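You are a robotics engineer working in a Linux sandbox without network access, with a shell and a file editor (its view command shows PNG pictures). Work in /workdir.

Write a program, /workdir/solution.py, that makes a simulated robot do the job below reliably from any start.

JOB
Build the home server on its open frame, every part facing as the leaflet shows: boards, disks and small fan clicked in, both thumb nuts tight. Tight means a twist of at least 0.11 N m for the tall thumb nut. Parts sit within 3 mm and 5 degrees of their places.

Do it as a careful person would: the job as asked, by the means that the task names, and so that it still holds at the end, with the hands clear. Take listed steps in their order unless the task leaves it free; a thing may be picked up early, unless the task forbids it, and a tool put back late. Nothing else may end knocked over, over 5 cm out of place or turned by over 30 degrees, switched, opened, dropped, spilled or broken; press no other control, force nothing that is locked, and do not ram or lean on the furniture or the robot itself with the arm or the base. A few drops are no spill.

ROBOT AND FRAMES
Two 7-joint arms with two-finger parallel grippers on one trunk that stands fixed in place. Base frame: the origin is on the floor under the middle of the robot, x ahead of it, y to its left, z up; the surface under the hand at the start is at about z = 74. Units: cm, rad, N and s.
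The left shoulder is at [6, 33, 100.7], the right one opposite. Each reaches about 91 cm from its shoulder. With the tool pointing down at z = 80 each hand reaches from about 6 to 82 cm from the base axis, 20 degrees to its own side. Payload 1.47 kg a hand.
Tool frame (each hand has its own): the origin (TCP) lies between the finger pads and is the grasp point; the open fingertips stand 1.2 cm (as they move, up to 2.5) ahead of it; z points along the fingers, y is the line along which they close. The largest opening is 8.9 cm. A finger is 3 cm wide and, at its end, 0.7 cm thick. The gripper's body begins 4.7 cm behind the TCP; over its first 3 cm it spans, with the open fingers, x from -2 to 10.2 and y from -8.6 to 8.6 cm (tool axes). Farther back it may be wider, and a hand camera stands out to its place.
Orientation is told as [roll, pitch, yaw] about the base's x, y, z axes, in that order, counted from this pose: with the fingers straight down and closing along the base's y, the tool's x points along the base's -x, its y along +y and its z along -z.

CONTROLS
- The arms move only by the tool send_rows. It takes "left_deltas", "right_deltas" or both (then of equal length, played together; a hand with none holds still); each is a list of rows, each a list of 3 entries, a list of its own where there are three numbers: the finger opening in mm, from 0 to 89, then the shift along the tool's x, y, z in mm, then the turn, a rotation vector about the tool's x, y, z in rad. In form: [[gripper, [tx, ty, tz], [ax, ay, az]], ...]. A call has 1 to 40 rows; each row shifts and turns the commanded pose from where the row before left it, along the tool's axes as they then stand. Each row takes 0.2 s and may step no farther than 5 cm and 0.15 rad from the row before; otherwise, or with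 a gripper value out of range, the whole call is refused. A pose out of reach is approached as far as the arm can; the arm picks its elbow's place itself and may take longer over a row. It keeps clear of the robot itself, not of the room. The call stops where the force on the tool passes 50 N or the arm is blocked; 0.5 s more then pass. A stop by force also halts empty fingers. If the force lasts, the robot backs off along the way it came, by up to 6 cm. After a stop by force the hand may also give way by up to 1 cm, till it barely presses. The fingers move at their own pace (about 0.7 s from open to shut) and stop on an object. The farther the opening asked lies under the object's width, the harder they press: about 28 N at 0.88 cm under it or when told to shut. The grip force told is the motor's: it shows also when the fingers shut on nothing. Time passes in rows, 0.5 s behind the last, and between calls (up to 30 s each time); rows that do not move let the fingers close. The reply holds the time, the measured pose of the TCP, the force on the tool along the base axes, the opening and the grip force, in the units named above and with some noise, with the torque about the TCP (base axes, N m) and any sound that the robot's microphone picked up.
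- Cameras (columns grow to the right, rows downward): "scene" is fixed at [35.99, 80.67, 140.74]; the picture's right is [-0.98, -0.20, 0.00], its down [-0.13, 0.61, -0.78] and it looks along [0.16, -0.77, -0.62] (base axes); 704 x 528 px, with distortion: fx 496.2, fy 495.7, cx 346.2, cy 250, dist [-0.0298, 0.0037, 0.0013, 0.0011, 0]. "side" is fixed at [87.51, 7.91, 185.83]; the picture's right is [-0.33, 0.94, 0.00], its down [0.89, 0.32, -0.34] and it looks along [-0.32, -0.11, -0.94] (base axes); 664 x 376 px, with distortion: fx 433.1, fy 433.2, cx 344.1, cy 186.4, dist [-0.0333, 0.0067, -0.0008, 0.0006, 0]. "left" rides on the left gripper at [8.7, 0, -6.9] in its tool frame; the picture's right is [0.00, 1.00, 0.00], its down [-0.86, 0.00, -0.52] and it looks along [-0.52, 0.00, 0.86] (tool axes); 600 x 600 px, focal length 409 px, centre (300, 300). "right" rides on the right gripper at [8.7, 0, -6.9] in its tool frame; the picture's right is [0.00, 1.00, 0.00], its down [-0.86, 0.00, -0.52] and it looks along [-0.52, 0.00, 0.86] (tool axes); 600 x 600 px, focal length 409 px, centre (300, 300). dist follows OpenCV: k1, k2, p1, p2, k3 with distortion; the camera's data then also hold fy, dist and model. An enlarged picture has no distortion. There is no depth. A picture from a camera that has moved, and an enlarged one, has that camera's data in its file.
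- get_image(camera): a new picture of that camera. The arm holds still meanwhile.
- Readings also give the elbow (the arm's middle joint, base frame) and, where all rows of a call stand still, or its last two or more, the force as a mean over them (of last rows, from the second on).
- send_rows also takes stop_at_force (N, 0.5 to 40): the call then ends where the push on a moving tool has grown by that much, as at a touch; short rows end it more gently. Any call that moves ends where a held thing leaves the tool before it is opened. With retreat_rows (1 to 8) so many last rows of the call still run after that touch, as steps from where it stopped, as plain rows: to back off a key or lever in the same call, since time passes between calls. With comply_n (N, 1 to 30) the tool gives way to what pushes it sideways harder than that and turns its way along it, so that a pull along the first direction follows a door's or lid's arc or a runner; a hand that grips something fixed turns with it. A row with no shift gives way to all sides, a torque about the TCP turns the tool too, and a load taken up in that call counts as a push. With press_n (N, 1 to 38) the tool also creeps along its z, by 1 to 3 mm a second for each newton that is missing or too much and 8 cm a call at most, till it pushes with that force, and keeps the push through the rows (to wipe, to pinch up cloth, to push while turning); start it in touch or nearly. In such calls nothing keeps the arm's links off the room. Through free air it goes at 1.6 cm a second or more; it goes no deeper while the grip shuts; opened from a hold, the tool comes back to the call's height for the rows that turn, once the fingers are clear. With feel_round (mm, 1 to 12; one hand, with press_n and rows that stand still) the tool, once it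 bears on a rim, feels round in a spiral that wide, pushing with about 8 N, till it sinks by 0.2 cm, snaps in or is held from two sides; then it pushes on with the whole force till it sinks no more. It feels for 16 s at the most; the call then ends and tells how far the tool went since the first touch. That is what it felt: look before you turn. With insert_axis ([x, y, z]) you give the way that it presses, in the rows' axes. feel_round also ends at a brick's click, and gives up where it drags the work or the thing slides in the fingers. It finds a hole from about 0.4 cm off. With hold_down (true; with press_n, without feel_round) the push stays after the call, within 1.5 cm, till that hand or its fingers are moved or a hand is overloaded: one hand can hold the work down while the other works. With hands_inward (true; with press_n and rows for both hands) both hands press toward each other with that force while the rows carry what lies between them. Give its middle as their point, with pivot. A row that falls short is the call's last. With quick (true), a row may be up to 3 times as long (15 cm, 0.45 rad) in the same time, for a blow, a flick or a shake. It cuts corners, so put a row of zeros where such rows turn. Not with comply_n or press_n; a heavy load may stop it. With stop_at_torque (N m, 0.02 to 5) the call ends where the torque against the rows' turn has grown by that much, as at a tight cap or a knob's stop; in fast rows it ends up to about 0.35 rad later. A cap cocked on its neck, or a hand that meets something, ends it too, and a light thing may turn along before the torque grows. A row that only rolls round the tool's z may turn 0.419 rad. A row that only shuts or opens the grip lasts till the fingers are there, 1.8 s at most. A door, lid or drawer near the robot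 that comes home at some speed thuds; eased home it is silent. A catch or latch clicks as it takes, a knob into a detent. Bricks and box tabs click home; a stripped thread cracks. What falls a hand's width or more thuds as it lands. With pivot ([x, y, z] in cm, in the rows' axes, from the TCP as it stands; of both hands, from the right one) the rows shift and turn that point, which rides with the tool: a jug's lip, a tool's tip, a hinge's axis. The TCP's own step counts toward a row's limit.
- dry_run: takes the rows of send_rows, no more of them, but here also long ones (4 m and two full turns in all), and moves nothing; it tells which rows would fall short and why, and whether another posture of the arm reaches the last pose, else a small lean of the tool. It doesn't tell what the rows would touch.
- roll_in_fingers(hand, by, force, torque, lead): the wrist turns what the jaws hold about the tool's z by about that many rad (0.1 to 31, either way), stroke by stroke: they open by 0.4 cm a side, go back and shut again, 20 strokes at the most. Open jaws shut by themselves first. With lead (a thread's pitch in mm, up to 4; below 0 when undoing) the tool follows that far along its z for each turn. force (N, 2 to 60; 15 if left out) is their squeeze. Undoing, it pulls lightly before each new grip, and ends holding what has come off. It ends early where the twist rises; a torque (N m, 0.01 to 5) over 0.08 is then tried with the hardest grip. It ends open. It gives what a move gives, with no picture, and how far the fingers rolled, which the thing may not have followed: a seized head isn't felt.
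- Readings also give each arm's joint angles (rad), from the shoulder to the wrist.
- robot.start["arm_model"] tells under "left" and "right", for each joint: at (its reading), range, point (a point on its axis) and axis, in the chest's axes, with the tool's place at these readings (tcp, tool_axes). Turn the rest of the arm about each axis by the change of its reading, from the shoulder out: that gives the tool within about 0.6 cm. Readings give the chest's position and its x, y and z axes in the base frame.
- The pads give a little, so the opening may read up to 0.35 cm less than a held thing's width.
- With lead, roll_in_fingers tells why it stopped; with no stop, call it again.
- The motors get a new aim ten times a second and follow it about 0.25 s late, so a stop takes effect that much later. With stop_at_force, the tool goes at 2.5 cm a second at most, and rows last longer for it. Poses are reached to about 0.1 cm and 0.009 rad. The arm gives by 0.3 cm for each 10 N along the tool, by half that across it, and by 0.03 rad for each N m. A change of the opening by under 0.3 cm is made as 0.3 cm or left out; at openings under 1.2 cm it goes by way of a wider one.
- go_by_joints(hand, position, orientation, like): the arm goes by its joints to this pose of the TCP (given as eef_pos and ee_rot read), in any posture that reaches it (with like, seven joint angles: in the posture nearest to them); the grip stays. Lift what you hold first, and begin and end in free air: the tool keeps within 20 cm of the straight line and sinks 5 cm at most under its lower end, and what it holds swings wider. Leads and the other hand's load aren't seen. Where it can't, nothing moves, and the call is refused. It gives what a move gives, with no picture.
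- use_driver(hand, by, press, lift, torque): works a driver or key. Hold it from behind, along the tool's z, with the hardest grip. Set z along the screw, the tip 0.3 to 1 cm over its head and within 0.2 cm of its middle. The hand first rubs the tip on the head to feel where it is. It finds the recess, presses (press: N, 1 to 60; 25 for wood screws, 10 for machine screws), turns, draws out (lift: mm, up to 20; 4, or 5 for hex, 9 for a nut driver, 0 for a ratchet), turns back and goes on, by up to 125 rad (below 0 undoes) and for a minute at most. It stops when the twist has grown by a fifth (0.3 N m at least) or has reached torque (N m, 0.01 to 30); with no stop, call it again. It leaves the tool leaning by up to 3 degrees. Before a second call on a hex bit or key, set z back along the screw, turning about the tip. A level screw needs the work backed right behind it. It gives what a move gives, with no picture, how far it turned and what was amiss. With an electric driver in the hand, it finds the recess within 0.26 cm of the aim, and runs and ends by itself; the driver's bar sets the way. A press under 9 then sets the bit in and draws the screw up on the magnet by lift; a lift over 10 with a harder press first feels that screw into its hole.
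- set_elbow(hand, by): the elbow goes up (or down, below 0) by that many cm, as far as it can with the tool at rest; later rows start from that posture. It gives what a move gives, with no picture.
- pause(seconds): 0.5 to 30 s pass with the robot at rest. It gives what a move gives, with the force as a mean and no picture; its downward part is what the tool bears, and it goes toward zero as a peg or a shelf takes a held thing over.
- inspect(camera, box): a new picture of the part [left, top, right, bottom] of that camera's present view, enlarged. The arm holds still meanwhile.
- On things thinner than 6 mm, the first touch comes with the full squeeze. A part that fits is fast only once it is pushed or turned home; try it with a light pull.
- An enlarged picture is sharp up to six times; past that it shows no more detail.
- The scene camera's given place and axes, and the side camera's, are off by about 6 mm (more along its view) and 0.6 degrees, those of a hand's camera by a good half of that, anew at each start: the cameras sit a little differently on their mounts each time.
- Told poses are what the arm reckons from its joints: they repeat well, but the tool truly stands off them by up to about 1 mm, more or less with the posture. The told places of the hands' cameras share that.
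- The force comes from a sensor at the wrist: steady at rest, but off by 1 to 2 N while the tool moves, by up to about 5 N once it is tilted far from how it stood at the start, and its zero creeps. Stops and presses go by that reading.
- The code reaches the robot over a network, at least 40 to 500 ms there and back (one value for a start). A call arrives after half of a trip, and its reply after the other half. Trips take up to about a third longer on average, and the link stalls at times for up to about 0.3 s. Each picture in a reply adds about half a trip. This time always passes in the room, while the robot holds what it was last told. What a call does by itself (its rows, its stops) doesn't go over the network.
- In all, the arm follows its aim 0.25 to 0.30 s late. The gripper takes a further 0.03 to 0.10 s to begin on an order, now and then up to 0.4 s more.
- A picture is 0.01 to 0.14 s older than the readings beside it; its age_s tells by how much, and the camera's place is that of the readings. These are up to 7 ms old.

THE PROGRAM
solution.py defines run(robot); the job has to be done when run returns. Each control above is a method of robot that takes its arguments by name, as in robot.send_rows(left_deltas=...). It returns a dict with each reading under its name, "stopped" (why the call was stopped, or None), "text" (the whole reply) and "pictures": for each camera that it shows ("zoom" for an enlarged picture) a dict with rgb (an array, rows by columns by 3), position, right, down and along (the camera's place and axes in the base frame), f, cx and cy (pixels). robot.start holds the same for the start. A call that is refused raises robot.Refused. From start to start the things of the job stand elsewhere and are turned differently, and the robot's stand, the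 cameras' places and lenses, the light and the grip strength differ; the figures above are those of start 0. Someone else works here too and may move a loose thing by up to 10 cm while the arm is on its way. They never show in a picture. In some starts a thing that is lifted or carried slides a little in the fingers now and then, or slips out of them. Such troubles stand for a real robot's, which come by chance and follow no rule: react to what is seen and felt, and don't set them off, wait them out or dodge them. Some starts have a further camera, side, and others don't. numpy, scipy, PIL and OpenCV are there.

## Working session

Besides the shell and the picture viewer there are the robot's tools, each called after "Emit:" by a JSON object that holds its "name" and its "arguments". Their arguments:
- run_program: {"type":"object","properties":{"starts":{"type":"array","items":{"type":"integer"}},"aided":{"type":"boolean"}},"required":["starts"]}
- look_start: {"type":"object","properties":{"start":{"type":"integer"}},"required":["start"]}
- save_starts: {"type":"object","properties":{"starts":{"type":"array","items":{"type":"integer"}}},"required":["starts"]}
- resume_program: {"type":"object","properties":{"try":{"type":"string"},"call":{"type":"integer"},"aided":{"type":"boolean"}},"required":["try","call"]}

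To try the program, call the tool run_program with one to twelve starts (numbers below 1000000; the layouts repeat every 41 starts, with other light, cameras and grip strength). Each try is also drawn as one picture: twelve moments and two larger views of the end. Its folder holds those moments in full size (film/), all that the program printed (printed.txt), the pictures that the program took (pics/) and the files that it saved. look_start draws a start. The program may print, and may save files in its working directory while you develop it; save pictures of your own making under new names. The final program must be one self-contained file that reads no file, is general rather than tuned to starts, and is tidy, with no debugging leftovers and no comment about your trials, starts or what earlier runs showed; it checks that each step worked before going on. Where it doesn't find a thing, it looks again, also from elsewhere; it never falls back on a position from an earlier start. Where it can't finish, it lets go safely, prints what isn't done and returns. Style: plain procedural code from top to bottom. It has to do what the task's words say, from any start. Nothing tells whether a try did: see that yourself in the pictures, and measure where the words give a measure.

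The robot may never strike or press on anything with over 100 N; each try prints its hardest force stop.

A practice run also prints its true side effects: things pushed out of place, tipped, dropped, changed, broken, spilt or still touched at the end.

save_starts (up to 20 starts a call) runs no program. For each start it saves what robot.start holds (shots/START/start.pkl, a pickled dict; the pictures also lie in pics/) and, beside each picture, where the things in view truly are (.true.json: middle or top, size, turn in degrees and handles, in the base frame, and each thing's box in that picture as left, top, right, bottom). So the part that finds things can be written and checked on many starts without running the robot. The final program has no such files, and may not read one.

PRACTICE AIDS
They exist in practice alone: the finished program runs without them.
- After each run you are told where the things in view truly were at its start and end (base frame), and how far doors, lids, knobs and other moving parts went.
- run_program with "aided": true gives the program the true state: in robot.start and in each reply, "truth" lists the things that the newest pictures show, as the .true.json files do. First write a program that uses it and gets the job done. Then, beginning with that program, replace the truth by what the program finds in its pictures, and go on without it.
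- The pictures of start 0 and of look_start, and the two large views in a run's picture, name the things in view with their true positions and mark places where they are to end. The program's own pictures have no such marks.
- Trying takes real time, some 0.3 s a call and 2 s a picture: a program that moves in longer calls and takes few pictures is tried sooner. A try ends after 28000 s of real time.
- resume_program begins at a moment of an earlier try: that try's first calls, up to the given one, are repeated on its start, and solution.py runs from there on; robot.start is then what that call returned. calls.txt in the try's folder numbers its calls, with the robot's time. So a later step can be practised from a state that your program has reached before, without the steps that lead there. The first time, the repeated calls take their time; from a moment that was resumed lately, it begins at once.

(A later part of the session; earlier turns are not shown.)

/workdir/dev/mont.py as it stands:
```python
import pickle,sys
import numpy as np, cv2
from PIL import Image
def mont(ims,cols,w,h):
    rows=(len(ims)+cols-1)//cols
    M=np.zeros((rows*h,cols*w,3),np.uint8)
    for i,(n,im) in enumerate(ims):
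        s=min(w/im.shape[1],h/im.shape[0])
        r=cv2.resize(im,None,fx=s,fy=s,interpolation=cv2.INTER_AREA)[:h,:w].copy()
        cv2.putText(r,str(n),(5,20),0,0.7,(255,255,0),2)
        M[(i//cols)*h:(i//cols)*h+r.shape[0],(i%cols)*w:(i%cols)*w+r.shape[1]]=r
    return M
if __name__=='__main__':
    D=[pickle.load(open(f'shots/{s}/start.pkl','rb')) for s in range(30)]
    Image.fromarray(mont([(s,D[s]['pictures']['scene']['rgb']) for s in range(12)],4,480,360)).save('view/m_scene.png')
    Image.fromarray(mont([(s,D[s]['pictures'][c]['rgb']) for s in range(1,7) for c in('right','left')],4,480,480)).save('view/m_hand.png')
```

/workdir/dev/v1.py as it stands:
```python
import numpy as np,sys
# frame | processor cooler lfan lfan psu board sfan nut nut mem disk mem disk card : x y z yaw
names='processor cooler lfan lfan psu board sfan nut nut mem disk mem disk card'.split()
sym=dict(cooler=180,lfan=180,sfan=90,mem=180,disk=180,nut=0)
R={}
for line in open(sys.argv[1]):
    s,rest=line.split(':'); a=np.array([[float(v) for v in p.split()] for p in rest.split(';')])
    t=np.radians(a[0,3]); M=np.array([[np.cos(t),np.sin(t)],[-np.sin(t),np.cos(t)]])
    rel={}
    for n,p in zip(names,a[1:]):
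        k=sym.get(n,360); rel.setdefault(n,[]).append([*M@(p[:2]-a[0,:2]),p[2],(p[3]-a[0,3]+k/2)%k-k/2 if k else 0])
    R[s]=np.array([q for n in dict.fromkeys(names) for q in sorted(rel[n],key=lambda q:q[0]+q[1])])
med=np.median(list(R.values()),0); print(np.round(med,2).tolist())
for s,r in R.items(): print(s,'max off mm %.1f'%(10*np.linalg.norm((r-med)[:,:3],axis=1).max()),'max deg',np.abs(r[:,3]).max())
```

Emit:
{"name": "run_program", "arguments": {"starts": [110,111,112,113,114,115,116,117,118,119,120,121]}}

```text
start 110: the program ran to its end; ended at 1345 s after 559 calls; force stops 0; side effects: none; picture: runs/029_start110/film.png
truly, at the start (base frame, cm): open computer frame middle [57.3, 10.0, 75.7], turned 98.0 degrees; processor middle [48.2, 32.3, 75.3], turned -122.0 degrees; copper cooler middle [47.3, 44.4, 75.8], turned -112.0 degrees; large case fan middle [60.2, -27.3, 78.0], turned -81.0 degrees; large case fan middle [66.5, -25.5, 78.0], turned -85.0 degrees; power supply middle [63.4, -13.6, 78.1], turned -107.0 degrees; motherboard middle [65.3, 43.6, 77.4], turned -179.0 degrees; small orange fan middle [40.7, 57.6, 74.7], turned 88.0 degrees; tall thumb nut middle [38.6, 8.9, 74.8], turned 15.0 degrees; tall thumb nut middle [38.6, -4.0, 74.8], turned -127.0 degrees; red memory stick middle [44.0, -15.0, 76.3], turned -102.0 degrees; blue disk middle [41.4, -27.3, 78.1], turned -102.0 degrees; red memory stick middle [43.1, -19.1, 76.3], turned -102.0 degrees; blue disk middle [40.5, -31.4, 78.1], turned -102.0 degrees; network card middle [42.2, -23.2, 77.9], turned -12.0 degrees; pink foam pad middle [60.7, 36.8, 74.7], turned -89.0 degrees
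truly, at the end (base frame, cm): open computer frame middle [57.3, 10.0, 75.7], turned 98.0 degrees; copper cooler middle [58.3, 4.3, 78.6], turned 99.0 degrees; large case fan middle [48.1, 8.7, 78.8], turned -82.0 degrees; large case fan middle [49.6, -1.2, 78.8], turned -81.0 degrees; power supply middle [57.7, 24.0, 78.9], turned 98.0 degrees; motherboard middle [60.2, 5.4, 77.3], turned 99.0 degrees; small orange fan middle [58.3, 4.3, 80.7], turned -81.0 degrees; tall thumb nut middle [53.9, 3.6, 79.6], turned 116.0 degrees; tall thumb nut middle [62.4, 4.9, 79.6], turned 89.0 degrees; red memory stick middle [58.3, 9.9, 77.6], turned 99.0 degrees; blue disk middle [58.5, 19.1, 78.3], turned 98.0 degrees; red memory stick middle [58.0, 12.2, 77.6], turned 99.0 degrees; blue disk middle [58.9, 16.3, 78.3], turned 98.0 degrees; network card middle [67.0, 4.8, 79.2], turned 99.0 degrees
The server is built.

start 111: the program ran to its end; ended at 1288 s after 603 calls; force stops 0; side effects: none; picture: runs/029_start111/film.png
truly, at the start (base frame, cm): open computer frame middle [61.5, 5.0, 75.7], turned -90.0 degrees; processor middle [40.9, 18.9, 75.3], turned -93.0 degrees; copper cooler middle [48.5, 35.3, 75.8], turned 77.0 degrees; large case fan middle [61.4, -18.6, 78.0], turned -108.0 degrees; large case fan middle [60.2, -30.7, 78.0], turned -80.0 degrees; power supply middle [74.5, -16.9, 78.1], turned 92.0 degrees; motherboard middle [68.0, 49.6, 76.7], turned -178.0 degrees; small orange fan middle [44.0, 46.4, 74.7], turned 126.0 degrees; tall thumb nut middle [69.4, 24.7, 74.8], turned 148.0 degrees; tall thumb nut middle [43.3, -2.3, 74.8], turned -135.0 degrees; red memory stick middle [46.1, -16.3, 76.3], turned -88.0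 degrees; blue disk middle [46.7, -28.8, 78.1], turned -88.0 degrees; red memory stick middle [46.3, -20.5, 76.3], turned -88.0 degrees; blue disk middle [46.9, -33.0, 78.1], turned -88.0 degrees; network card middle [73.7, -28.5, 74.7], turned 164.0 degrees; slotted parts holder middle [46.5, -24.6, 75.2], turned -88.0 degrees
truly, at the end (base frame, cm): open computer frame middle [61.5, 5.0, 75.7], turned -90.0 degrees; processor middle [61.5, 10.8, 76.5], turned -90.0 degrees; copper cooler middle [61.6, 10.8, 78.6], turned 89.0 degrees; large case fan middle [70.8, 15.0, 78.8], turned -90.0 degrees; large case fan middle [70.8, 4.9, 78.8], turned 90.0 degrees; power supply middle [59.0, -8.8, 78.9], turned -90.0 degrees; motherboard middle [59.3, 10.0, 77.3], turned -90.0 degrees; small orange fan middle [61.6, 10.8, 80.7], turned 0.0 degrees; tall thumb nut middle [65.8, 10.8, 79.6], turned -99.0 degrees; tall thumb nut middle [57.2, 10.8, 79.6], turned -100.0 degrees; red memory stick middle [60.5, 5.3, 77.6], turned -90.0 degrees; blue disk middle [59.0, -3.8, 78.3], turned 90.0 degrees; red memory stick middle [60.5, 2.9, 77.6], turned -90.0 degrees; blue disk middle [59.0, -1.0, 78.3], turned -90.0 degrees; network card middle [52.7, 11.6, 79.2], turned -90.0 degrees
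The server is built.

start 112: the program ran to its end; ended at 1444 s after 668 calls; force stops 0; side effects: none; picture: runs/029_start112/film.png
truly, at the start (base frame, cm): open computer frame middle [67.2, 10.9, 75.7], turned -91.0 degrees; processor middle [55.4, 32.6, 75.3], turned -113.0 degrees; copper cooler middle [49.4, 11.5, 75.8], turned 16.0 degrees; large case fan middle [70.2, -26.0, 78.0], turned -107.0 degrees; large case fan middle [87.3, -23.6, 78.0], turned -86.0 degrees; power supply middle [88.3, -0.7, 78.1], turned -130.0 degrees; motherboard middle [74.3, 53.3, 76.6], turned 87.0 degrees; small orange fan middle [52.7, 56.4, 74.7], turned 116.0 degrees; tall thumb nut middle [46.8, 0.2, 74.8], turned 117.0 degrees; tall thumb nut middle [44.5, 33.5, 74.8], turned -171.0 degrees; red memory stick middle [51.5, -11.7, 76.3], turned -70.0 degrees; blue disk middle [55.7, -23.5, 78.1], turned -70.0 degrees; red memory stick middle [52.9, -15.7, 76.3], turned -70.0 degrees; blue disk middle [57.1, -27.5, 78.1], turned -70.0 degrees; network card middle [72.1, -14.0, 74.7], turned -89.0 degrees; pink foam pad middle [69.4, 43.2, 74.7], turned -93.0 degrees
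truly, at the end (base frame, cm): open computer frame middle [67.2, 10.9, 75.7], turned -91.0 degrees; processor middle [67.3, 16.7, 76.5], turned -91.0 degrees; copper cooler middle [67.3, 16.7, 78.6], turned -91.0 degrees; large case fan middle [76.5, 10.8, 78.8], turned 90.0 degrees; large case fan middle [76.6, 20.8, 78.8], turned 89.0 degrees; power supply middle [64.6, -2.9, 78.9], turned -90.0 degrees; motherboard middle [65.1, 15.9, 77.3], turned -91.0 degrees; small orange fan middle [67.3, 16.7, 80.7], turned -1.0 degrees; tall thumb nut middle [63.0, 16.7, 79.6], turned -102.0 degrees; tall thumb nut middle [71.6, 16.6, 79.6], turned 46.0 degrees; red memory stick middle [66.2, 11.2, 77.6], turned -91.0 degrees; blue disk middle [64.7, 4.9, 78.3], turned 89.0 degrees; red memory stick middle [66.2, 8.8, 77.6], turned -90.0 degrees; blue disk middle [64.6, 2.1, 78.3], turned -91.0 degrees; network card middle [58.5, 17.5, 79.2], turned -90.0 degrees
The server is built.

start 113: the program ran to its end; ended at 1716 s after 798 calls; force stops 0; side effects: none; picture: runs/029_start113/film.png
truly, at the start (base frame, cm): open computer frame middle [63.6, -1.8, 75.7], turned -83.0 degrees; processor middle [41.6, 18.2, 75.3], turned -75.0 degrees; copper cooler middle [51.5, 32.0, 75.8], turned -1.0 degrees; large case fan middle [63.0, -38.2, 78.0], turned -92.0 degrees; large case fan middle [71.4, -38.7, 78.0], turned -105.0 degrees; power supply middle [63.7, -27.7, 78.1], turned -72.0 degrees; motherboard middle [66.9, 31.2, 77.3], turned -74.0 degrees; small orange fan middle [42.8, 26.6, 74.7], turned 16.0 degrees; tall thumb nut middle [41.6, 11.2, 74.8], turned -128.0 degrees; tall thumb nut middle [46.0, -0.9, 74.8], turned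 56.0 degrees; red memory stick middle [45.6, -26.5, 76.3], turned -88.0 degrees; blue disk middle [46.0, -39.0, 78.1], turned -88.0 degrees; red memory stick middle [45.8, -30.7, 76.3], turned -88.0 degrees; blue disk middle [46.2, -43.2, 78.1], turned -88.0 degrees; network card middle [64.1, -56.8, 74.7], turned 62.0 degrees; slotted parts holder middle [45.9, -34.8, 75.2], turned -88.0 degrees
truly, at the end (base frame, cm): open computer frame middle [63.6, -1.8, 75.7], turned -83.0 degrees; processor middle [62.9, 3.9, 76.5], turned -83.0 degrees; copper cooler middle [62.8, 3.9, 78.6], turned 97.0 degrees; large case fan middle [71.5, 9.3, 78.8], turned -82.0 degrees; large case fan middle [72.9, -0.6, 78.8], turned -83.0 degrees; power supply middle [62.9, -15.8, 78.9], turned -83.0 degrees; motherboard middle [60.8, 2.9, 77.3], turned -83.0 degrees; small orange fan middle [62.8, 3.9, 80.7], turned -173.0 degrees; tall thumb nut middle [58.6, 3.4, 79.6], turned -86.0 degrees; tall thumb nut middle [67.1, 4.5, 79.6], turned 122.0 degrees; red memory stick middle [62.9, -4.0, 77.6], turned -83.0 degrees; blue disk middle [61.9, -8.1, 78.3], turned -83.0 degrees; red memory stick middle [62.6, -1.7, 77.6], turned -82.0 degrees; blue disk middle [62.3, -10.9, 78.3], turned -83.0 degrees; network card middle [54.0, 3.6, 79.2], turned -83.0 degrees
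Mishap: the fingers did not shut properly on the nut.
Mishap: the nut slipped out of the fingers.
Mishap: the disk slipped out of the fingers.
The server is built.

start 114: the program ran to its end; ended at 1270 s after 640 calls; force stops 0; side effects: none; picture: runs/029_start114/film.png
truly, at the start (base frame, cm): open computer frame middle [67.5, 1.0, 75.7], turned -84.0 degrees; processor middle [55.4, 26.0, 75.3], turned -123.0 degrees; copper cooler middle [53.4, 34.7, 75.8], turned -75.0 degrees; large case fan middle [71.1, -37.3, 78.0], turned -86.0 degrees; large case fan middle [87.6, -20.5, 78.0], turned -108.0 degrees; power supply middle [72.1, -26.0, 78.1], turned -86.0 degrees; motherboard middle [71.2, 35.1, 77.8], turned -170.0 degrees; small orange fan middle [51.2, 43.7, 74.7], turned 65.0 degrees; tall thumb nut middle [46.8, 3.0, 74.8], turned 37.0 degrees; tall thumb nut middle [49.1, -13.6, 74.8], turned -165.0 degrees; red memory stick middle [54.3, -22.7, 76.3], turned -93.0 degrees; blue disk middle [53.6, -35.2, 78.1], turned -93.0 degrees; red memory stick middle [54.1, -26.9, 76.3], turned -93.0 degrees; blue disk middle [53.4, -39.4, 78.1], turned -93.0 degrees; network card middle [53.8, -31.1, 77.9], turned -3.0 degrees; slotted parts holder middle [53.8, -31.0, 75.2], turned -93.0 degrees
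truly, at the end (base frame, cm): open computer frame middle [66.5, 1.4, 75.7], turned -83.0 degrees; processor middle [65.9, 7.1, 76.5], turned -84.0 degrees; copper cooler middle [65.9, 7.2, 78.6], turned -84.0 degrees; large case fan middle [74.6, 12.4, 78.8], turned 97.0 degrees; large case fan middle [75.8, 2.5, 78.8], turned -83.0 degrees; power supply middle [65.6, -12.5, 78.9], turned -84.0 degrees; motherboard middle [63.8, 6.1, 77.3], turned -84.0 degrees; small orange fan middle [65.9, 7.2, 80.7], turned -173.0 degrees; tall thumb nut middle [61.6, 6.7, 79.6], turned -94.0 degrees; tall thumb nut middle [70.2, 7.7, 79.6], turned 86.0 degrees; red memory stick middle [65.5, 1.6, 77.6], turned -83.0 degrees; blue disk middle [65.1, -7.6, 78.3], turned -83.0 degrees; red memory stick middle [65.8, -0.8, 77.6], turned -84.0 degrees; blue disk middle [64.7, -4.8, 78.3], turned -84.0 degrees; network card middle [57.0, 7.0, 79.2], turned -84.0 degrees
The server is built.

start 115: the program ran to its end; ended at 1563 s after 724 calls; force stops 0; side effects: none; picture: runs/029_start115/film.png
truly, at the start (base frame, cm): open computer frame middle [61.2, 11.2, 75.7], turned -88.0 degrees; processor middle [43.2, 28.8, 75.3], turned -83.0 degrees; copper cooler middle [47.2, 39.5, 75.8], turned -82.0 degrees; large case fan middle [65.2, -12.3, 78.0], turned -92.0 degrees; large case fan middle [72.0, -18.8, 78.0], turned -104.0 degrees; power supply middle [83.3, -19.0, 78.1], turned 138.0 degrees; motherboard middle [64.1, 52.0, 75.7], turned 86.0 degrees; small orange fan middle [46.1, 48.2, 74.7], turned -23.0 degrees; tall thumb nut middle [44.6, 58.7, 74.8], turned 35.0 degrees; tall thumb nut middle [43.6, -1.4, 74.8], turned 96.0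 degrees; red memory stick middle [45.8, -15.5, 76.3], turned -89.0 degrees; blue disk middle [46.0, -28.1, 78.1], turned -89.0 degrees; red memory stick middle [45.9, -19.7, 76.3], turned -89.0 degrees; blue disk middle [46.1, -32.3, 78.1], turned -89.0 degrees; network card middle [69.3, -31.2, 74.7], turned -163.0 degrees; pink foam pad middle [61.4, 36.6, 74.7], turned -88.0 degrees
truly, at the end (base frame, cm): open computer frame middle [61.2, 11.2, 75.7], turned -88.0 degrees; processor middle [61.1, 17.0, 76.5], turned -88.0 degrees; copper cooler middle [61.1, 17.0, 78.6], turned -89.0 degrees; large case fan middle [70.2, 21.4, 78.8], turned -88.0 degrees; large case fan middle [70.5, 11.5, 78.8], turned -89.0 degrees; power supply middle [59.1, -2.6, 78.9], turned -89.0 degrees; motherboard middle [58.9, 16.1, 77.3], turned -88.0 degrees; small orange fan middle [61.1, 17.0, 80.7], turned 1.0 degrees; tall thumb nut middle [65.4, 17.1, 79.6], turned -89.0 degrees; tall thumb nut middle [56.8, 16.9, 79.6], turned -102.0 degrees; red memory stick middle [60.2, 11.5, 77.6], turned 92.0 degrees; blue disk middle [58.9, 5.1, 78.3], turned -88.0 degrees; red memory stick middle [60.3, 9.1, 77.6], turned 91.0 degrees; blue disk middle [59.0, 2.3, 78.3], turned -88.0 degrees; network card middle [52.2, 17.5, 79.2], turned -88.0 degrees; black foam pad middle [43.2, 28.8, 74.5], turned -83.0 degrees
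Mishap: the nut slipped out of the fingers.
Mishap: the card slipped out of the fingers.
The server is built.

start 116: the program ran to its end; ended at 1399 s after 633 calls; force stops 0; side effects: none; picture: runs/029_start116/film.png
truly, at the start (base frame, cm): open computer frame middle [55.4, 10.3, 75.7], turned -93.0 degrees; processor middle [35.9, 27.5, 75.3], turned -75.0 degrees; copper cooler middle [42.7, 45.9, 75.8], turned -179.0 degrees; large case fan middle [54.9, -23.0, 78.0], turned -63.0 degrees; large case fan middle [62.7, -23.4, 78.0], turned -58.0 degrees; power supply middle [64.1, -13.9, 78.1], turned -90.0 degrees; motherboard middle [60.7, 49.5, 76.6], turned 7.0 degrees; small orange fan middle [38.5, 19.6, 74.7], turned -17.0 degrees; tall thumb nut middle [72.0, 14.7, 74.8], turned -30.0 degrees; tall thumb nut middle [35.0, 1.5, 74.8], turned 67.0 degrees; red memory stick middle [40.5, -11.0, 76.3], turned -90.0 degrees; blue disk middle [40.4, -23.6, 78.1], turned -90.0 degrees; red memory stick middle [40.4, -15.2, 76.3], turned -90.0 degrees; blue disk middle [40.3, -27.8, 78.1], turned -90.0 degrees; network card middle [64.8, -37.7, 74.7], turned -75.0 degrees; slotted parts holder middle [40.4, -19.4, 75.2], turned -90.0 degrees
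truly, at the end (base frame, cm): open computer frame middle [55.4, 10.3, 75.7], turned -93.0 degrees; processor middle [55.8, 16.0, 76.5], turned -94.0 degrees; copper cooler middle [55.8, 16.0, 78.6], turned 86.0 degrees; large case fan middle [65.3, 19.7, 78.8], turned 87.0 degrees; large case fan middle [64.7, 9.7, 78.8], turned -93.0 degrees; power supply middle [52.1, -3.4, 78.9], turned -94.0 degrees; motherboard middle [53.5, 15.4, 77.3], turned -94.0 degrees; small orange fan middle [55.8, 16.0, 80.8], turned 176.0 degrees; tall thumb nut middle [51.5, 16.3, 79.6], turned -142.0 degrees; tall thumb nut middle [60.1, 15.8, 79.6], turned -106.0 degrees; red memory stick middle [54.4, 10.6, 77.6], turned -94.0 degrees; blue disk middle [52.6, 4.4, 78.3], turned 87.0 degrees; red memory stick middle [54.3, 8.2, 77.6], turned -94.0 degrees; blue disk middle [52.4, 1.6, 78.3], turned 87.0 degrees; network card middle [47.0, 17.4, 79.2], turned -94.0 degrees; black foam pad middle [35.9, 27.5, 74.5], turned -75.0 degrees
Mishap: the nut slipped out of the fingers.
The server is built.

start 117: the program ran to its end; ended at 1382 s after 677 calls; force stops 0; side effects: none; picture: runs/029_start117/film.png
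truly, at the start (base frame, cm): open computer frame middle [57.5, 10.0, 75.7], turned -90.0 degrees; processor middle [41.8, 32.6, 75.3], turned -116.0 degrees; copper cooler middle [34.4, 18.8, 75.8], turned 157.0 degrees; large case fan middle [59.3, -15.3, 78.0], turned -81.0 degrees; large case fan middle [67.0, -24.2, 78.0], turned -80.0 degrees; power supply middle [80.7, -10.9, 78.1], turned -39.0 degrees; motherboard middle [63.8, 49.9, 76.6], turned 101.0 degrees; small orange fan middle [38.3, 54.3, 74.7], turned 138.0 degrees; tall thumb nut middle [37.0, 8.7, 74.8], turned 123.0 degrees; tall thumb nut middle [42.8, 25.9, 74.8], turned -95.0 degrees; red memory stick middle [45.2, -15.7, 76.3], turned -93.0 degrees; blue disk middle [44.5, -28.2, 78.1], turned -93.0 degrees; red memory stick middle [44.9, -19.9, 76.3], turned -93.0 degrees; blue disk middle [44.2, -32.4, 78.1], turned -93.0 degrees; network card middle [38.0, -1.8, 74.7], turned 137.0 degrees; slotted parts holder middle [44.7, -24.0, 75.2], turned -93.0 degrees
truly, at the end (base frame, cm): open computer frame middle [57.5, 10.0, 75.7], turned -90.0 degrees; processor middle [57.6, 15.8, 76.5], turned -90.0 degrees; copper cooler middle [57.6, 15.9, 78.6], turned 89.0 degrees; large case fan middle [66.8, 9.9, 78.8], turned -90.0 degrees; large case fan middle [66.9, 19.9, 78.8], turned -91.0 degrees; power supply middle [54.9, -3.7, 78.9], turned -91.0 degrees; motherboard middle [55.4, 15.0, 77.3], turned -90.0 degrees; small orange fan middle [57.6, 15.9, 80.7], turned 89.0 degrees; tall thumb nut middle [53.3, 15.9, 79.6], turned -101.0 degrees; tall thumb nut middle [61.9, 15.8, 79.6], turned -103.0 degrees; red memory stick middle [56.5, 10.3, 77.6], turned -90.0 degrees; blue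 disk middle [55.0, 4.0, 78.3], turned 90.0 degrees; red memory stick middle [56.5, 7.9, 77.6], turned 90.0 degrees; blue disk middle [54.9, 1.2, 78.3], turned -90.0 degrees; network card middle [48.8, 16.7, 79.2], turned -91.0 degrees; black foam pad middle [41.8, 32.6, 74.5], turned -117.0 degrees
Mishap: the card is not where it was.
The server is built.

start 118: the program ran to its end; ended at 2396 s after 1044 calls; force stops 0; side effects: none; picture: runs/029_start118/film.png
truly, at the start (base frame, cm): open computer frame middle [55.9, -0.8, 75.7], turned -92.0 degrees; processor middle [37.6, 11.0, 75.3], turned -90.0 degrees; copper cooler middle [44.1, 43.8, 75.8], turned -3.0 degrees; large case fan middle [58.0, -36.7, 78.0], turned -69.0 degrees; large case fan middle [74.5, -34.5, 78.0], turned -64.0 degrees; power supply middle [82.3, -13.2, 78.1], turned 151.0 degrees; motherboard middle [61.2, 46.4, 76.4], turned 7.0 degrees; small orange fan middle [35.8, 52.6, 74.7], turned -89.0 degrees; tall thumb nut middle [43.5, 19.7, 74.8], turned 105.0 degrees; tall thumb nut middle [50.1, 21.2, 74.8], turned -151.0 degrees; red memory stick middle [41.9, -21.6, 76.3], turned -89.0 degrees; blue disk middle [42.3, -34.2, 78.1], turned -89.0 degrees; red memory stick middle [42.1, -25.8, 76.3], turned -89.0 degrees; blue disk middle [42.4, -38.4, 78.1], turned -89.0 degrees; network card middle [46.5, -48.9, 74.7], turned -167.0 degrees; slotted parts holder middle [42.2, -30.0, 75.2], turned -89.0 degrees
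truly, at the end (base frame, cm): open computer frame middle [55.9, -0.7, 75.7], turned -92.0 degrees; processor middle [56.0, 5.0, 76.5], turned -92.0 degrees; copper cooler middle [56.0, 5.0, 78.6], turned 88.0 degrees; large case fan middle [65.5, 8.9, 78.8], turned -92.0 degrees; large case fan middle [65.2, -1.0, 78.8], turned 88.0 degrees; power supply middle [53.0, -14.4, 78.9], turned -92.0 degrees; motherboard middle [53.8, 4.3, 77.3], turned -92.0 degrees; small orange fan middle [56.0, 5.0, 80.7], turned -92.0 degrees; tall thumb nut middle [60.3, 4.9, 79.6], turned 50.0 degrees; tall thumb nut middle [51.7, 5.2, 79.6], turned 73.0 degrees; red memory stick middle [54.8, -2.8, 77.6], turned 88.0 degrees; blue disk middle [53.2, -6.7, 78.3], turned 88.0 degrees; red memory stick middle [54.9, -0.4, 77.6], turned 88.0 degrees; blue disk middle [53.1, -9.5, 78.3], turned -92.0 degrees; network card middle [47.3, 6.1, 79.2], turned -92.0 degrees; slotted parts holder middle [42.2, -30.0, 75.2], turned -88.0 degrees
Mishap: the nut slipped out of the fingers.
Mishap: the nut is not where it was.
Mishap: there was no way to take hold of the nut.
Mishap: there was no way to take hold of the nut.
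Mishap: the nut slipped out of the fingers.
Mishap: the disk slipped out of the fingers.
Mishap: the large fan slipped out of the fingers.
The server is built.

start 119: the program ran to its end; ended at 1438 s after 687 calls; force stops 0; side effects: none; picture: runs/029_start119/film.png
truly, at the start (base frame, cm): open computer frame middle [64.7, 5.7, 75.7], turned -88.0 degrees; processor middle [57.2, 27.2, 75.3], turned -85.0 degrees; copper cooler middle [53.2, 41.0, 75.8], turned 10.0 degrees; large case fan middle [73.7, -19.2, 78.0], turned -105.0 degrees; large case fan middle [84.9, -25.5, 78.0], turned -127.0 degrees; power supply middle [83.6, -7.4, 78.1], turned -22.0 degrees; motherboard middle [73.5, 35.1, 77.1], turned -101.0 degrees; small orange fan middle [67.6, 49.8, 74.7], turned 110.0 degrees; tall thumb nut middle [44.8, 9.0, 74.8], turned -17.0 degrees; tall thumb nut middle [45.0, -12.7, 74.8], turned -151.0 degrees; red memory stick middle [54.2, -21.1, 76.3], turned -98.0 degrees; blue disk middle [52.4, -33.5, 78.1], turned -98.0 degrees; red memory stick middle [53.6, -25.2, 76.3], turned -98.0 degrees; blue disk middle [51.8, -37.7, 78.1], turned -98.0 degrees; network card middle [67.1, -31.4, 74.7], turned 100.0 degrees; slotted parts holder middle [53.0, -29.3, 75.2], turned -98.0 degrees
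truly, at the end (base frame, cm): open computer frame middle [64.7, 5.7, 75.7], turned -88.0 degrees; processor middle [64.6, 11.5, 76.5], turned -88.0 degrees; copper cooler middle [64.6, 11.6, 78.6], turned 92.0 degrees; large case fan middle [74.1, 6.1, 78.8], turned -88.0 degrees; large case fan middle [73.7, 16.0, 78.8], turned -88.0 degrees; power supply middle [62.7, -8.1, 78.9], turned -88.0 degrees; motherboard middle [62.4, 10.6, 77.3], turned -88.0 degrees; small orange fan middle [64.6, 11.6, 80.7], turned 2.0 degrees; tall thumb nut middle [60.2, 11.4, 79.6], turned -97.0 degrees; tall thumb nut middle [68.8, 11.7, 79.6], turned -99.0 degrees; red memory stick middle [63.7, 6.0, 77.6], turned 92.0 degrees; blue disk middle [62.4, -0.4, 78.3], turned 92.0 degrees; red memory stick middle [63.8, 3.6, 77.6], turned 92.0 degrees; blue disk middle [62.5, -3.2, 78.3], turned -88.0 degrees; network card middle [55.7, 12.0, 79.2], turned -88.0 degrees
Mishap: the disk slipped out of the fingers.
The server is built.

start 120: the program ran to its end; ended at 1130 s after 542 calls; force stops 0; side effects: none; picture: runs/029_start120/film.png
truly, at the start (base frame, cm): open computer frame middle [55.2, -3.5, 75.7], turned -92.0 degrees; processor middle [47.1, 18.5, 75.3], turned -77.0 degrees; copper cooler middle [48.4, 35.2, 75.8], turned 108.0 degrees; large case fan middle [61.0, -37.6, 78.0], turned -82.0 degrees; large case fan middle [72.2, -41.3, 78.0], turned -91.0 degrees; power supply middle [82.0, -31.5, 78.1], turned 36.0 degrees; motherboard middle [67.5, 34.1, 77.5], turned -82.0 degrees; small orange fan middle [50.1, 44.3, 74.7], turned 68.0 degrees; tall thumb nut middle [40.3, 14.8, 74.8], turned -173.0 degrees; tall thumb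 nut middle [66.9, 18.2, 74.8], turned 117.0 degrees; red memory stick middle [47.0, -26.0, 76.3], turned -88.0 degrees; blue disk middle [47.4, -38.7, 78.1], turned -88.0 degrees; red memory stick middle [47.1, -30.2, 76.3], turned -88.0 degrees; blue disk middle [47.6, -42.7, 78.1], turned -88.0 degrees; network card middle [52.8, -36.0, 77.4], turned -167.0 degrees; slotted parts holder middle [47.3, -34.4, 75.2], turned -88.0 degrees
truly, at the end (base frame, cm): open computer frame middle [55.2, -3.6, 75.7], turned -92.0 degrees; processor middle [55.4, 2.3, 76.5], turned -92.0 degrees; copper cooler middle [55.5, 2.2, 78.6], turned -91.0 degrees; large case fan middle [64.6, -3.8, 78.8], turned 88.0 degrees; large case fan middle [64.8, 6.2, 78.8], turned 88.0 degrees; power supply middle [52.3, -17.3, 78.9], turned -92.0 degrees; motherboard middle [53.2, 1.5, 77.3], turned -92.0 degrees; small orange fan middle [55.5, 2.2, 80.7], turned -91.0 degrees; tall thumb nut middle [59.7, 2.1, 79.6], turned -103.0 degrees; tall thumb nut middle [51.1, 2.4, 79.6], turned -107.0 degrees; red memory stick middle [54.2, -5.6, 77.6], turned -91.0 degrees; blue disk middle [52.6, -9.5, 78.3], turned 88.0 degrees; red memory stick middle [54.2, -3.2, 77.6], turned -92.0 degrees; blue disk middle [52.5, -12.3, 78.3], turned 88.0 degrees; network card middle [46.6, 3.3, 79.2], turned -92.0 degrees
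The server is built.

start 121: the program ran to its end; ended at 1187 s after 586 calls; force stops 0; side effects: none; picture: runs/029_start121/film.png
truly, at the start (base frame, cm): open computer frame middle [51.5, 0.0, 75.7], turned -90.0 degrees; processor middle [35.2, 16.8, 75.3], turned -73.0 degrees; copper cooler middle [36.3, 33.5, 75.8], turned 111.0 degrees; large case fan middle [53.5, -25.6, 78.0], turned -72.0 degrees; large case fan middle [58.2, -36.0, 78.0], turned -91.0 degrees; power supply middle [74.7, -27.8, 78.1], turned -165.0 degrees; motherboard middle [52.9, 44.2, 76.6], turned -6.0 degrees; small orange fan middle [33.6, 43.9, 74.7], turned 31.0 degrees; tall thumb nut middle [48.5, 22.9, 74.8], turned -39.0 degrees; tall thumb nut middle [45.8, -19.6, 74.8], turned -59.0 degrees; red memory stick middle [36.6, -26.6, 76.3], turned -90.0 degrees; blue disk middle [36.6, -39.2, 78.1], turned -90.0 degrees; red memory stick middle [36.6, -30.8, 76.3], turned -90.0 degrees; blue disk middle [36.6, -43.4, 78.1], turned -90.0 degrees; network card middle [32.0, -6.0, 74.7], turned 122.0 degrees; black foam pad middle [35.2, 16.8, 74.5], turned -73.0 degrees
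truly, at the end (base frame, cm): open computer frame middle [51.5, 0.0, 75.7], turned -90.0 degrees; processor middle [51.5, 5.8, 76.5], turned -90.0 degrees; copper cooler middle [51.5, 5.9, 78.6], turned 90.0 degrees; large case fan middle [60.8, 0.0, 78.8], turned 90.0 degrees; large case fan middle [60.8, 10.0, 78.8], turned 90.0 degrees; power supply middle [48.9, -13.7, 78.9], turned -90.0 degrees; motherboard middle [49.3, 5.0, 77.3], turned -90.0 degrees; small orange fan middle [51.5, 5.9, 80.7], turned 0.0 degrees; tall thumb nut middle [47.2, 5.8, 79.6], turned -102.0 degrees; tall thumb nut middle [55.8, 5.8, 79.6], turned -101.0 degrees; red memory stick middle [50.5, 0.3, 77.6], turned -90.0 degrees; blue disk middle [49.0, -6.0, 78.3], turned -90.0 degrees; red memory stick middle [50.5, -2.1, 77.6], turned 90.0 degrees; blue disk middle [49.0, -8.8, 78.3], turned -90.0 degrees; network card middle [42.7, 6.6, 79.2], turned -90.0 degrees; slotted parts holder middle [36.6, -35.0, 75.2], turned -90.0 degrees
The server is built.
```

```bash
cd /workdir && grep -n "BOARD_AT =\|^TABLE\|PLATE *=\|PLATE," solution.py | head -4 | cut -c1-160; cat > /tmp/e029.txt <<'EOF'
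110: 57.3 10.0 75.7 98; 58.3 4.3 76.5 99; 58.3 4.3 78.6 99; 48.1 8.7 78.8 -82; 49.6 -1.2 78.8 -81; 57.7 24.0 78.9 98; 60.2 5.4 77.3 99; 58.3 4.3 80.7 -81; 53.9 3.6 79.6 116; 62.4 4.9 79.6 89; 58.3 9.9 77.6 99; 58.5 19.1 78.3 98; 58.0 12.2 77.6 99; 58.9 16.3 78.3 98; 67.0 4.8 79.2 99
111: 61.5 5.0 75.7 -90; 61.5 10.8 76.5 -90; 61.6 10.8 78.6 89; 70.8 15.0 78.8 -90; 70.8 4.9 78.8 90; 59.0 -8.8 78.9 -90; 59.3 10.0 77.3 -90; 61.6 10.8 80.7 0; 65.8 10.8 79.6 -99; 57.2 10.8 79.6 -100; 60.5 5.3 77.6 -90; 59.0 -3.8 78.3 90; 60.5 2.9 77.6 -90; 59.0 -1.0 78.3 -90; 52.7 11.6 79.2 -90
112: 67.2 10.9 75.7 -91; 67.3 16.7 76.5 -91; 67.3 16.7 78.6 -91; 76.5 10.8 78.8 90; 76.6 20.8 78.8 89; 64.6 -2.9 78.9 -90; 65.1 15.9 77.3 -91; 67.3 16.7 80.7 -1; 63.0 16.7 79.6 -102; 71.6 16.6 79.6 46; 66.2 11.2 77.6 -91; 64.7 4.9 78.3 89; 66.2 8.8 77.6 -90; 64.6 2.1 78.3 -91; 58.5 17.5 79.2 -90
113: 63.6 -1.8 75.7 -83; 62.9 3.9 76.5 -83; 62.8 3.9 78.6 97; 71.5 9.3 78.8 -82; 72.9 -0.6 78.8 -83; 62.9 -15.8 78.9 -83; 60.8 2.9 77.3 -83; 62.8 3.9 80.7 -173; 58.6 3.4 79.6 -86; 67.1 4.5 79.6 122; 62.9 -4.0 77.6 -83; 61.9 -8.1 78.3 -83; 62.6 -1.7 77.6 -82; 62.3 -10.9 78.3 -83; 54.0 3.6 79.2 -83
114: 66.5 1.4 75.7 -83; 65.9 7.1 76.5 -84; 65.9 7.2 78.6 -84; 74.6 12.4 78.8 97; 75.8 2.5 78.8 -83; 65.6 -12.5 78.9 -84; 63.8 6.1 77.3 -84; 65.9 7.2 80.7 -173; 61.6 6.7 79.6 -94; 70.2 7.7 79.6 86; 65.5 1.6 77.6 -83; 65.1 -7.6 78.3 -83; 65.8 -0.8 77.6 -84; 64.7 -4.8 78.3 -84; 57.0 7.0 79.2 -84
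115: 61.2 11.2 75.7 -88; 61.1 17.0 76.5 -88; 61.1 17.0 78.6 -89; 70.2 21.4 78.8 -88; 70.5 11.5 78.8 -89; 59.1 -2.6 78.9 -89; 58.9 16.1 77.3 -88; 61.1 17.0 80.7 1; 65.4 17.1 79.6 -89; 56.8 16.9 79.6 -102; 60.2 11.5 77.6 92; 58.9 5.1 78.3 -88; 60.3 9.1 77.6 91; 59.0 2.3 78.3 -88; 52.2 17.5 79.2 -88
116: 55.4 10.3 75.7 -93; 55.8 16.0 76.5 -94; 55.8 16.0 78.6 86; 65.3 19.7 78.8 87; 64.7 9.7 78.8 -93; 52.1 -3.4 78.9 -94; 53.5 15.4 77.3 -94; 55.8 16.0 80.8 176; 51.5 16.3 79.6 -142; 60.1 15.8 79.6 -106; 54.4 10.6 77.6 -94; 52.6 4.4 78.3 87; 54.3 8.2 77.6 -94; 52.4 1.6 78.3 87; 47.0 17.4 79.2 -94
117: 57.5 10.0 75.7 -90; 57.6 15.8 76.5 -90; 57.6 15.9 78.6 89; 66.8 9.9 78.8 -90; 66.9 19.9 78.8 -91; 54.9 -3.7 78.9 -91; 55.4 15.0 77.3 -90; 57.6 15.9 80.7 89; 53.3 15.9 79.6 -101; 61.9 15.8 79.6 -103; 56.5 10.3 77.6 -90; 55.0 4.0 78.3 90; 56.5 7.9 77.6 90; 54.9 1.2 78.3 -90; 48.8 16.7 79.2 -91
118: 55.9 -0.7 75.7 -92; 56.0 5.0 76.5 -92; 56.0 5.0 78.6 88; 65.5 8.9 78.8 -92; 65.2 -1.0 78.8 88; 53.0 -14.4 78.9 -92; 53.8 4.3 77.3 -92; 56.0 5.0 80.7 -92; 60.3 4.9 79.6 50; 51.7 5.2 79.6 73; 54.8 -2.8 77.6 88; 53.2 -6.7 78.3 88; 54.9 -0.4 77.6 88; 53.1 -9.5 78.3 -92; 47.3 6.1 79.2 -92
119: 64.7 5.7 75.7 -88; 64.6 11.5 76.5 -88; 64.6 11.6 78.6 92; 74.1 6.1 78.8 -88; 73.7 16.0 78.8 -88; 62.7 -8.1 78.9 -88; 62.4 10.6 77.3 -88; 64.6 11.6 80.7 2; 60.2 11.4 79.6 -97; 68.8 11.7 79.6 -99; 63.7 6.0 77.6 92; 62.4 -0.4 78.3 92; 63.8 3.6 77.6 92; 62.5 -3.2 78.3 -88; 55.7 12.0 79.2 -88
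120: 55.2 -3.6 75.7 -92; 55.4 2.3 76.5 -92; 55.5 2.2 78.6 -91; 64.6 -3.8 78.8 88; 64.8 6.2 78.8 88; 52.3 -17.3 78.9 -92; 53.2 1.5 77.3 -92; 55.5 2.2 80.7 -91; 59.7 2.1 79.6 -103; 51.1 2.4 79.6 -107; 54.2 -5.6 77.6 -91; 52.6 -9.5 78.3 88; 54.2 -3.2 77.6 -92; 52.5 -12.3 78.3 88; 46.6 3.3 79.2 -92
121: 51.5 0.0 75.7 -90; 51.5 5.8 76.5 -90; 51.5 5.9 78.6 90; 60.8 0.0 78.8 90; 60.8 10.0 78.8 90; 48.9 -13.7 78.9 -90; 49.3 5.0 77.3 -90; 51.5 5.9 80.7 0; 47.2 5.8 79.6 -102; 55.8 5.8 79.6 -101; 50.5 0.3 77.6 -90; 49.0 -6.0 78.3 -90; 50.5 -2.1 77.6 90; 49.0 -8.8 78.3 -90; 42.7 6.6 79.2 -90
EOF
echo "(110: processor not listed, cooler's place used as a stand-in; check by picture)"; python3 dev/v1.py /tmp/e029.txt | tail -12; ls runs/029_start110/pics | sed -n 1,70p | tr '\n' ' '; cat dev/mm.py | head -20
```

```text
16:TABLE = 74.0
95:TABLE_LOOK = np.array([-0.15, -0.18, 2.44])
175:PLATE = 0.8
176:BOARD_AT = (-5.0, -2.2, 1.6)
(110: processor not listed, cooler's place used as a stand-in; check by picture)
110 max off mm 3.0 max deg 1.0
111 max off mm 1.0 max deg 1.0
112 max off mm 1.5 max deg 1.0
113 max off mm 2.0 max deg 1.0
114 max off mm 1.4 max deg 1.0
115 max off mm 1.2 max deg 1.0
116 max off mm 1.3 max deg 1.0
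117 max off mm 1.4 max deg 1.0
118 max off mm 2.2 max deg 0.0
119 max off mm 1.2 max deg 0.0
120 max off mm 1.6 max deg 1.0
121 max off mm 1.4 max deg 0.0
000_left.json 000_left.png 000_right.json 000_right.png 000_scene.json 000_scene.png 000_side.json 000_side.png 008_left.json 008_left.png 012_left.json 012_left.png 015_left.json 015_left.png 019_left.json 019_left.png 023_left.json 023_left.png 026_left.json 026_left.png 032_right.json 032_right.png 036_right.json 036_right.png 040_right.json 040_right.png 043_right.json 043_right.png 047_right.json 047_right.png 051_right.json 051_right.png 055_right.json 055_right.png 059_right.json 059_right.png 062_right.json 062_right.png 066_right.json 066_right.png 073_left.json 073_left.png 077_left.json 077_left.png 080_left.json 080_left.png 084_left.json 084_left.png 087_left.json 087_left.png 091_left.json 091_left.png 095_zoom.json 095_zoom.png 109_zoom.json 109_zoom.png 110_zoom.json 110_zoom.png 112_zoom.json 112_zoom.png 113_zoom.json 113_zoom.png 142_zoom.json 142_zoom.png 147_zoom.json 147_zoom.png 155_zoom.json 155_zoom.png 156_zoom.json 156_zoom.png #!/usr/bin/env python3
# usage: mm.py out cols size [r] files...
import sys,os,numpy as np
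sys.path.insert(0,'/workdir/dev')
from mont import mont
from PIL import Image
out,cols,size=sys.argv[1],int(sys.argv[2]),int(sys.argv[3]); fs=sys.argv[4:]
rot=fs[0]=='r'
if rot: fs=fs[1:]
ims=[]
for f in fs:
    a=np.array(Image.open(f).convert('RGB'))
    if rot: a=a[::-1,::-1]
    ims.append((os.path.basename(f)[:-4],a))
h=int(size*ims[0][1].shape[0]/ims[0][1].shape[1])
Image.fromarray(mont(ims,cols,size,h)).save('/workdir/view/'+out+'.png')
```

```bash
cd /workdir && python3 - <<'EOF'
import numpy as np
nom=dict(cooler=(-5.8,0),lf1=(0,9.3),lf2=(-10,9.3),psu=(13.8,-2.5),board=(-5,-2.2),n1=(-5.8,4.3),n2=(-5.8,-4.3),m1=(-.3,-1),d2=(8.8,-2.5),m2=(2.1,-1),d1=(6,-2.5),card=(-6.6,-8.8))
got=[(58.3,4.3),(48.1,8.7),(49.6,-1.2),(57.7,24.0),(60.2,5.4),(53.9,3.6),(62.4,4.9),(58.3,9.9),(58.5,19.1),(58,12.2),(58.9,16.3),(67,4.8)]
for yaw in (98,98.49):
    t=np.radians(yaw); M=np.array([[np.cos(t),np.sin(t)],[-np.sin(t),np.cos(t)]])
    print(yaw,{k:round(10*float(np.linalg.norm(M@(np.array(g)-[57.3,10])-v)),1) for (k,v),g in zip(nom.items(),got)})
EOF
ls runs/029_start110/pics/*zoom.png | sed -n 6,24p | xargs -n1 basename | tr '\n' ' '; echo; ls runs/029_start116/pics/*zoom.png | xargs -n1 basename | sed 's/_zoom.png//' | tr '\n' ' '; grep -n roll runs/029_start116/calls.txt
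```

```text
98 {'cooler': 2.0, 'lf1': 0.1, 'lf2': 1.2, 'psu': 1.6, 'board': 0.5, 'n1': 0.8, 'n2': 0.6, 'm1': 0.7, 'd2': 0.6, 'm2': 0.2, 'd1': 0.4, 'card': 1.3}
98.49 {'cooler': 1.5, 'lf1': 0.7, 'lf2': 0.7, 'psu': 0.4, 'board': 0.2, 'n1': 0.3, 'n2': 0.1, 'm1': 0.6, 'd2': 0.4, 'm2': 0.3, 'd1': 0.1, 'card': 0.4}
142_zoom.png 147_zoom.png 155_zoom.png 156_zoom.png 158_zoom.png 159_zoom.png 165_zoom.png 170_zoom.png 175_zoom.png 184_zoom.png 185_zoom.png 187_zoom.png 188_zoom.png 213_zoom.png 219_zoom.png 228_zoom.png 229_zoom.png 231_zoom.png 232_zoom.png 
086 092 100 101 103 104 127 133 141 142 144 145 151 157 161 169 170 172 173 199 205 214 215 217 218 243 248 255 256 258 259 267 270 276 337 343 351 362 367 374 375 378 379 388 391 394 401 412 418 425 426 428 429 440 444 449 457 458 460 461 483 487 495 505 511 519 520 522 523 547 553 561 562 564 565 584 590 598 599 601 602 609 616 624 625 627 628 636 641 647 652 653 655 656 662 666 670 677 678 680 681 686 340:340 676.3 s roll_in_fingers
341:341 752.0 s roll_in_fingers
388:388 897.5 s roll_in_fingers
389:389 973.1 s roll_in_fingers
```

```bash
cd /workdir && P=runs/029_start110/pics; Q=runs/029_start116/pics; python3 dev/mm.py chk110 3 420 $P/165_zoom.png $P/255_zoom.png $P/229_zoom.png $Q/460_zoom.png $Q/461_zoom.png $Q/520_zoom.png 2>&1 | tail -1 ; ls view/chk110.png || python3 dev/mm.py chk110 3 420 $P/165_zoom.png $P/185_zoom.png $P/229_zoom.png $Q/460_zoom.png $Q/461_zoom.png $Q/520_zoom.png; sed -n 405,440p runs/029_start116/calls.txt | tr '\n' ';'
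```

```text
FileNotFoundError: [Errno 2] No such file or directory: 'runs/029_start110/pics/255_zoom.png'
405 1002.6 s go_by_joints;406 1004.5 s go_by_joints;407 1005.5 s send_rows;408 1005.8 s inspect;409 1006.4 s inspect;410 1009.0 s send_rows;411 1009.3 s inspect;412 1010.0 s inspect;413 1011.7 s send_rows;414 1014.6 s send_rows;415 1016.3 s send_rows;416 1017.9 s send_rows;417 1020.5 s send_rows;418 1022.0 s send_rows;419 1023.2 s send_rows;420 1025.0 s send_rows;421 1026.0 s send_rows;422 1028.2 s send_rows;423 1029.8 s send_rows;424 1031.4 s send_rows;425 1033.0 s send_rows;426 1034.6 s send_rows;427 1036.2 s send_rows;428 1038.8 s send_rows;429 1042.3 s go_by_joints;430 1044.2 s send_rows;431 1047.3 s go_by_joints;432 1049.2 s send_rows;433 1049.4 s inspect;434 1051.8 s send_rows;435 1056.4 s send_rows;436 1057.6 s send_rows;437 1057.9 s inspect;438 1061.1 s send_rows;439 1062.5 s send_rows;440 1063.9 s go_by_joints;ls: cannot access 'view/chk110.png': No such file or directory
```

View /workdir/view/chk110.png

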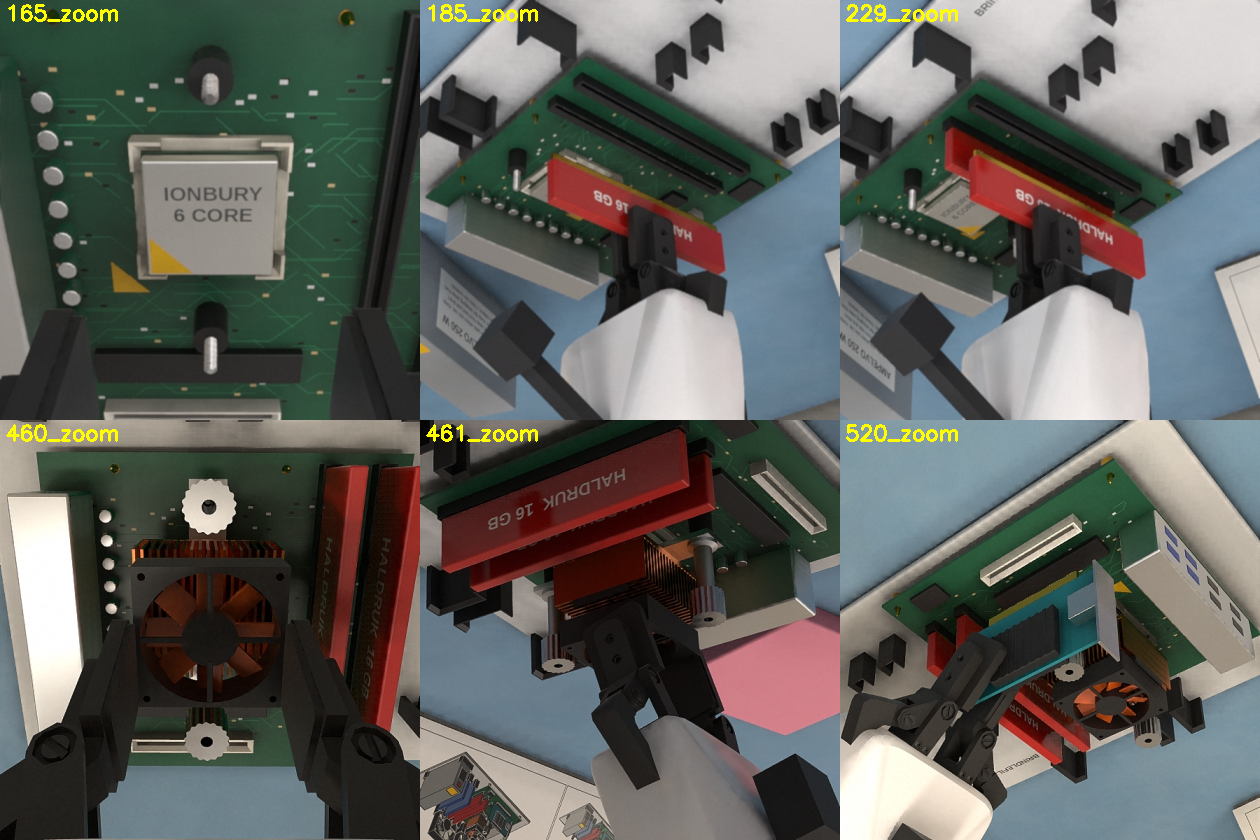

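```bash
cd /workdir
python3 - <<'EOF'
import sys; sys.argv=['','/tmp/e029.txt']
import io,contextlib
with contextlib.redirect_stdout(io.StringIO()): exec(open('/workdir/dev/v1.py').read())
d=R['110']-med; k=np.linalg.norm(d[:,:3],axis=1).argmax(); print(k,R['110'][k],med[k])
EOF
cmp solution.py /tmp/solution_028.py && echo same
```

```text
1 [-5.78370109 -0.19698139 78.6         1.        ] [-5.80043094  0.09870008 78.6         0.        ]
same
```

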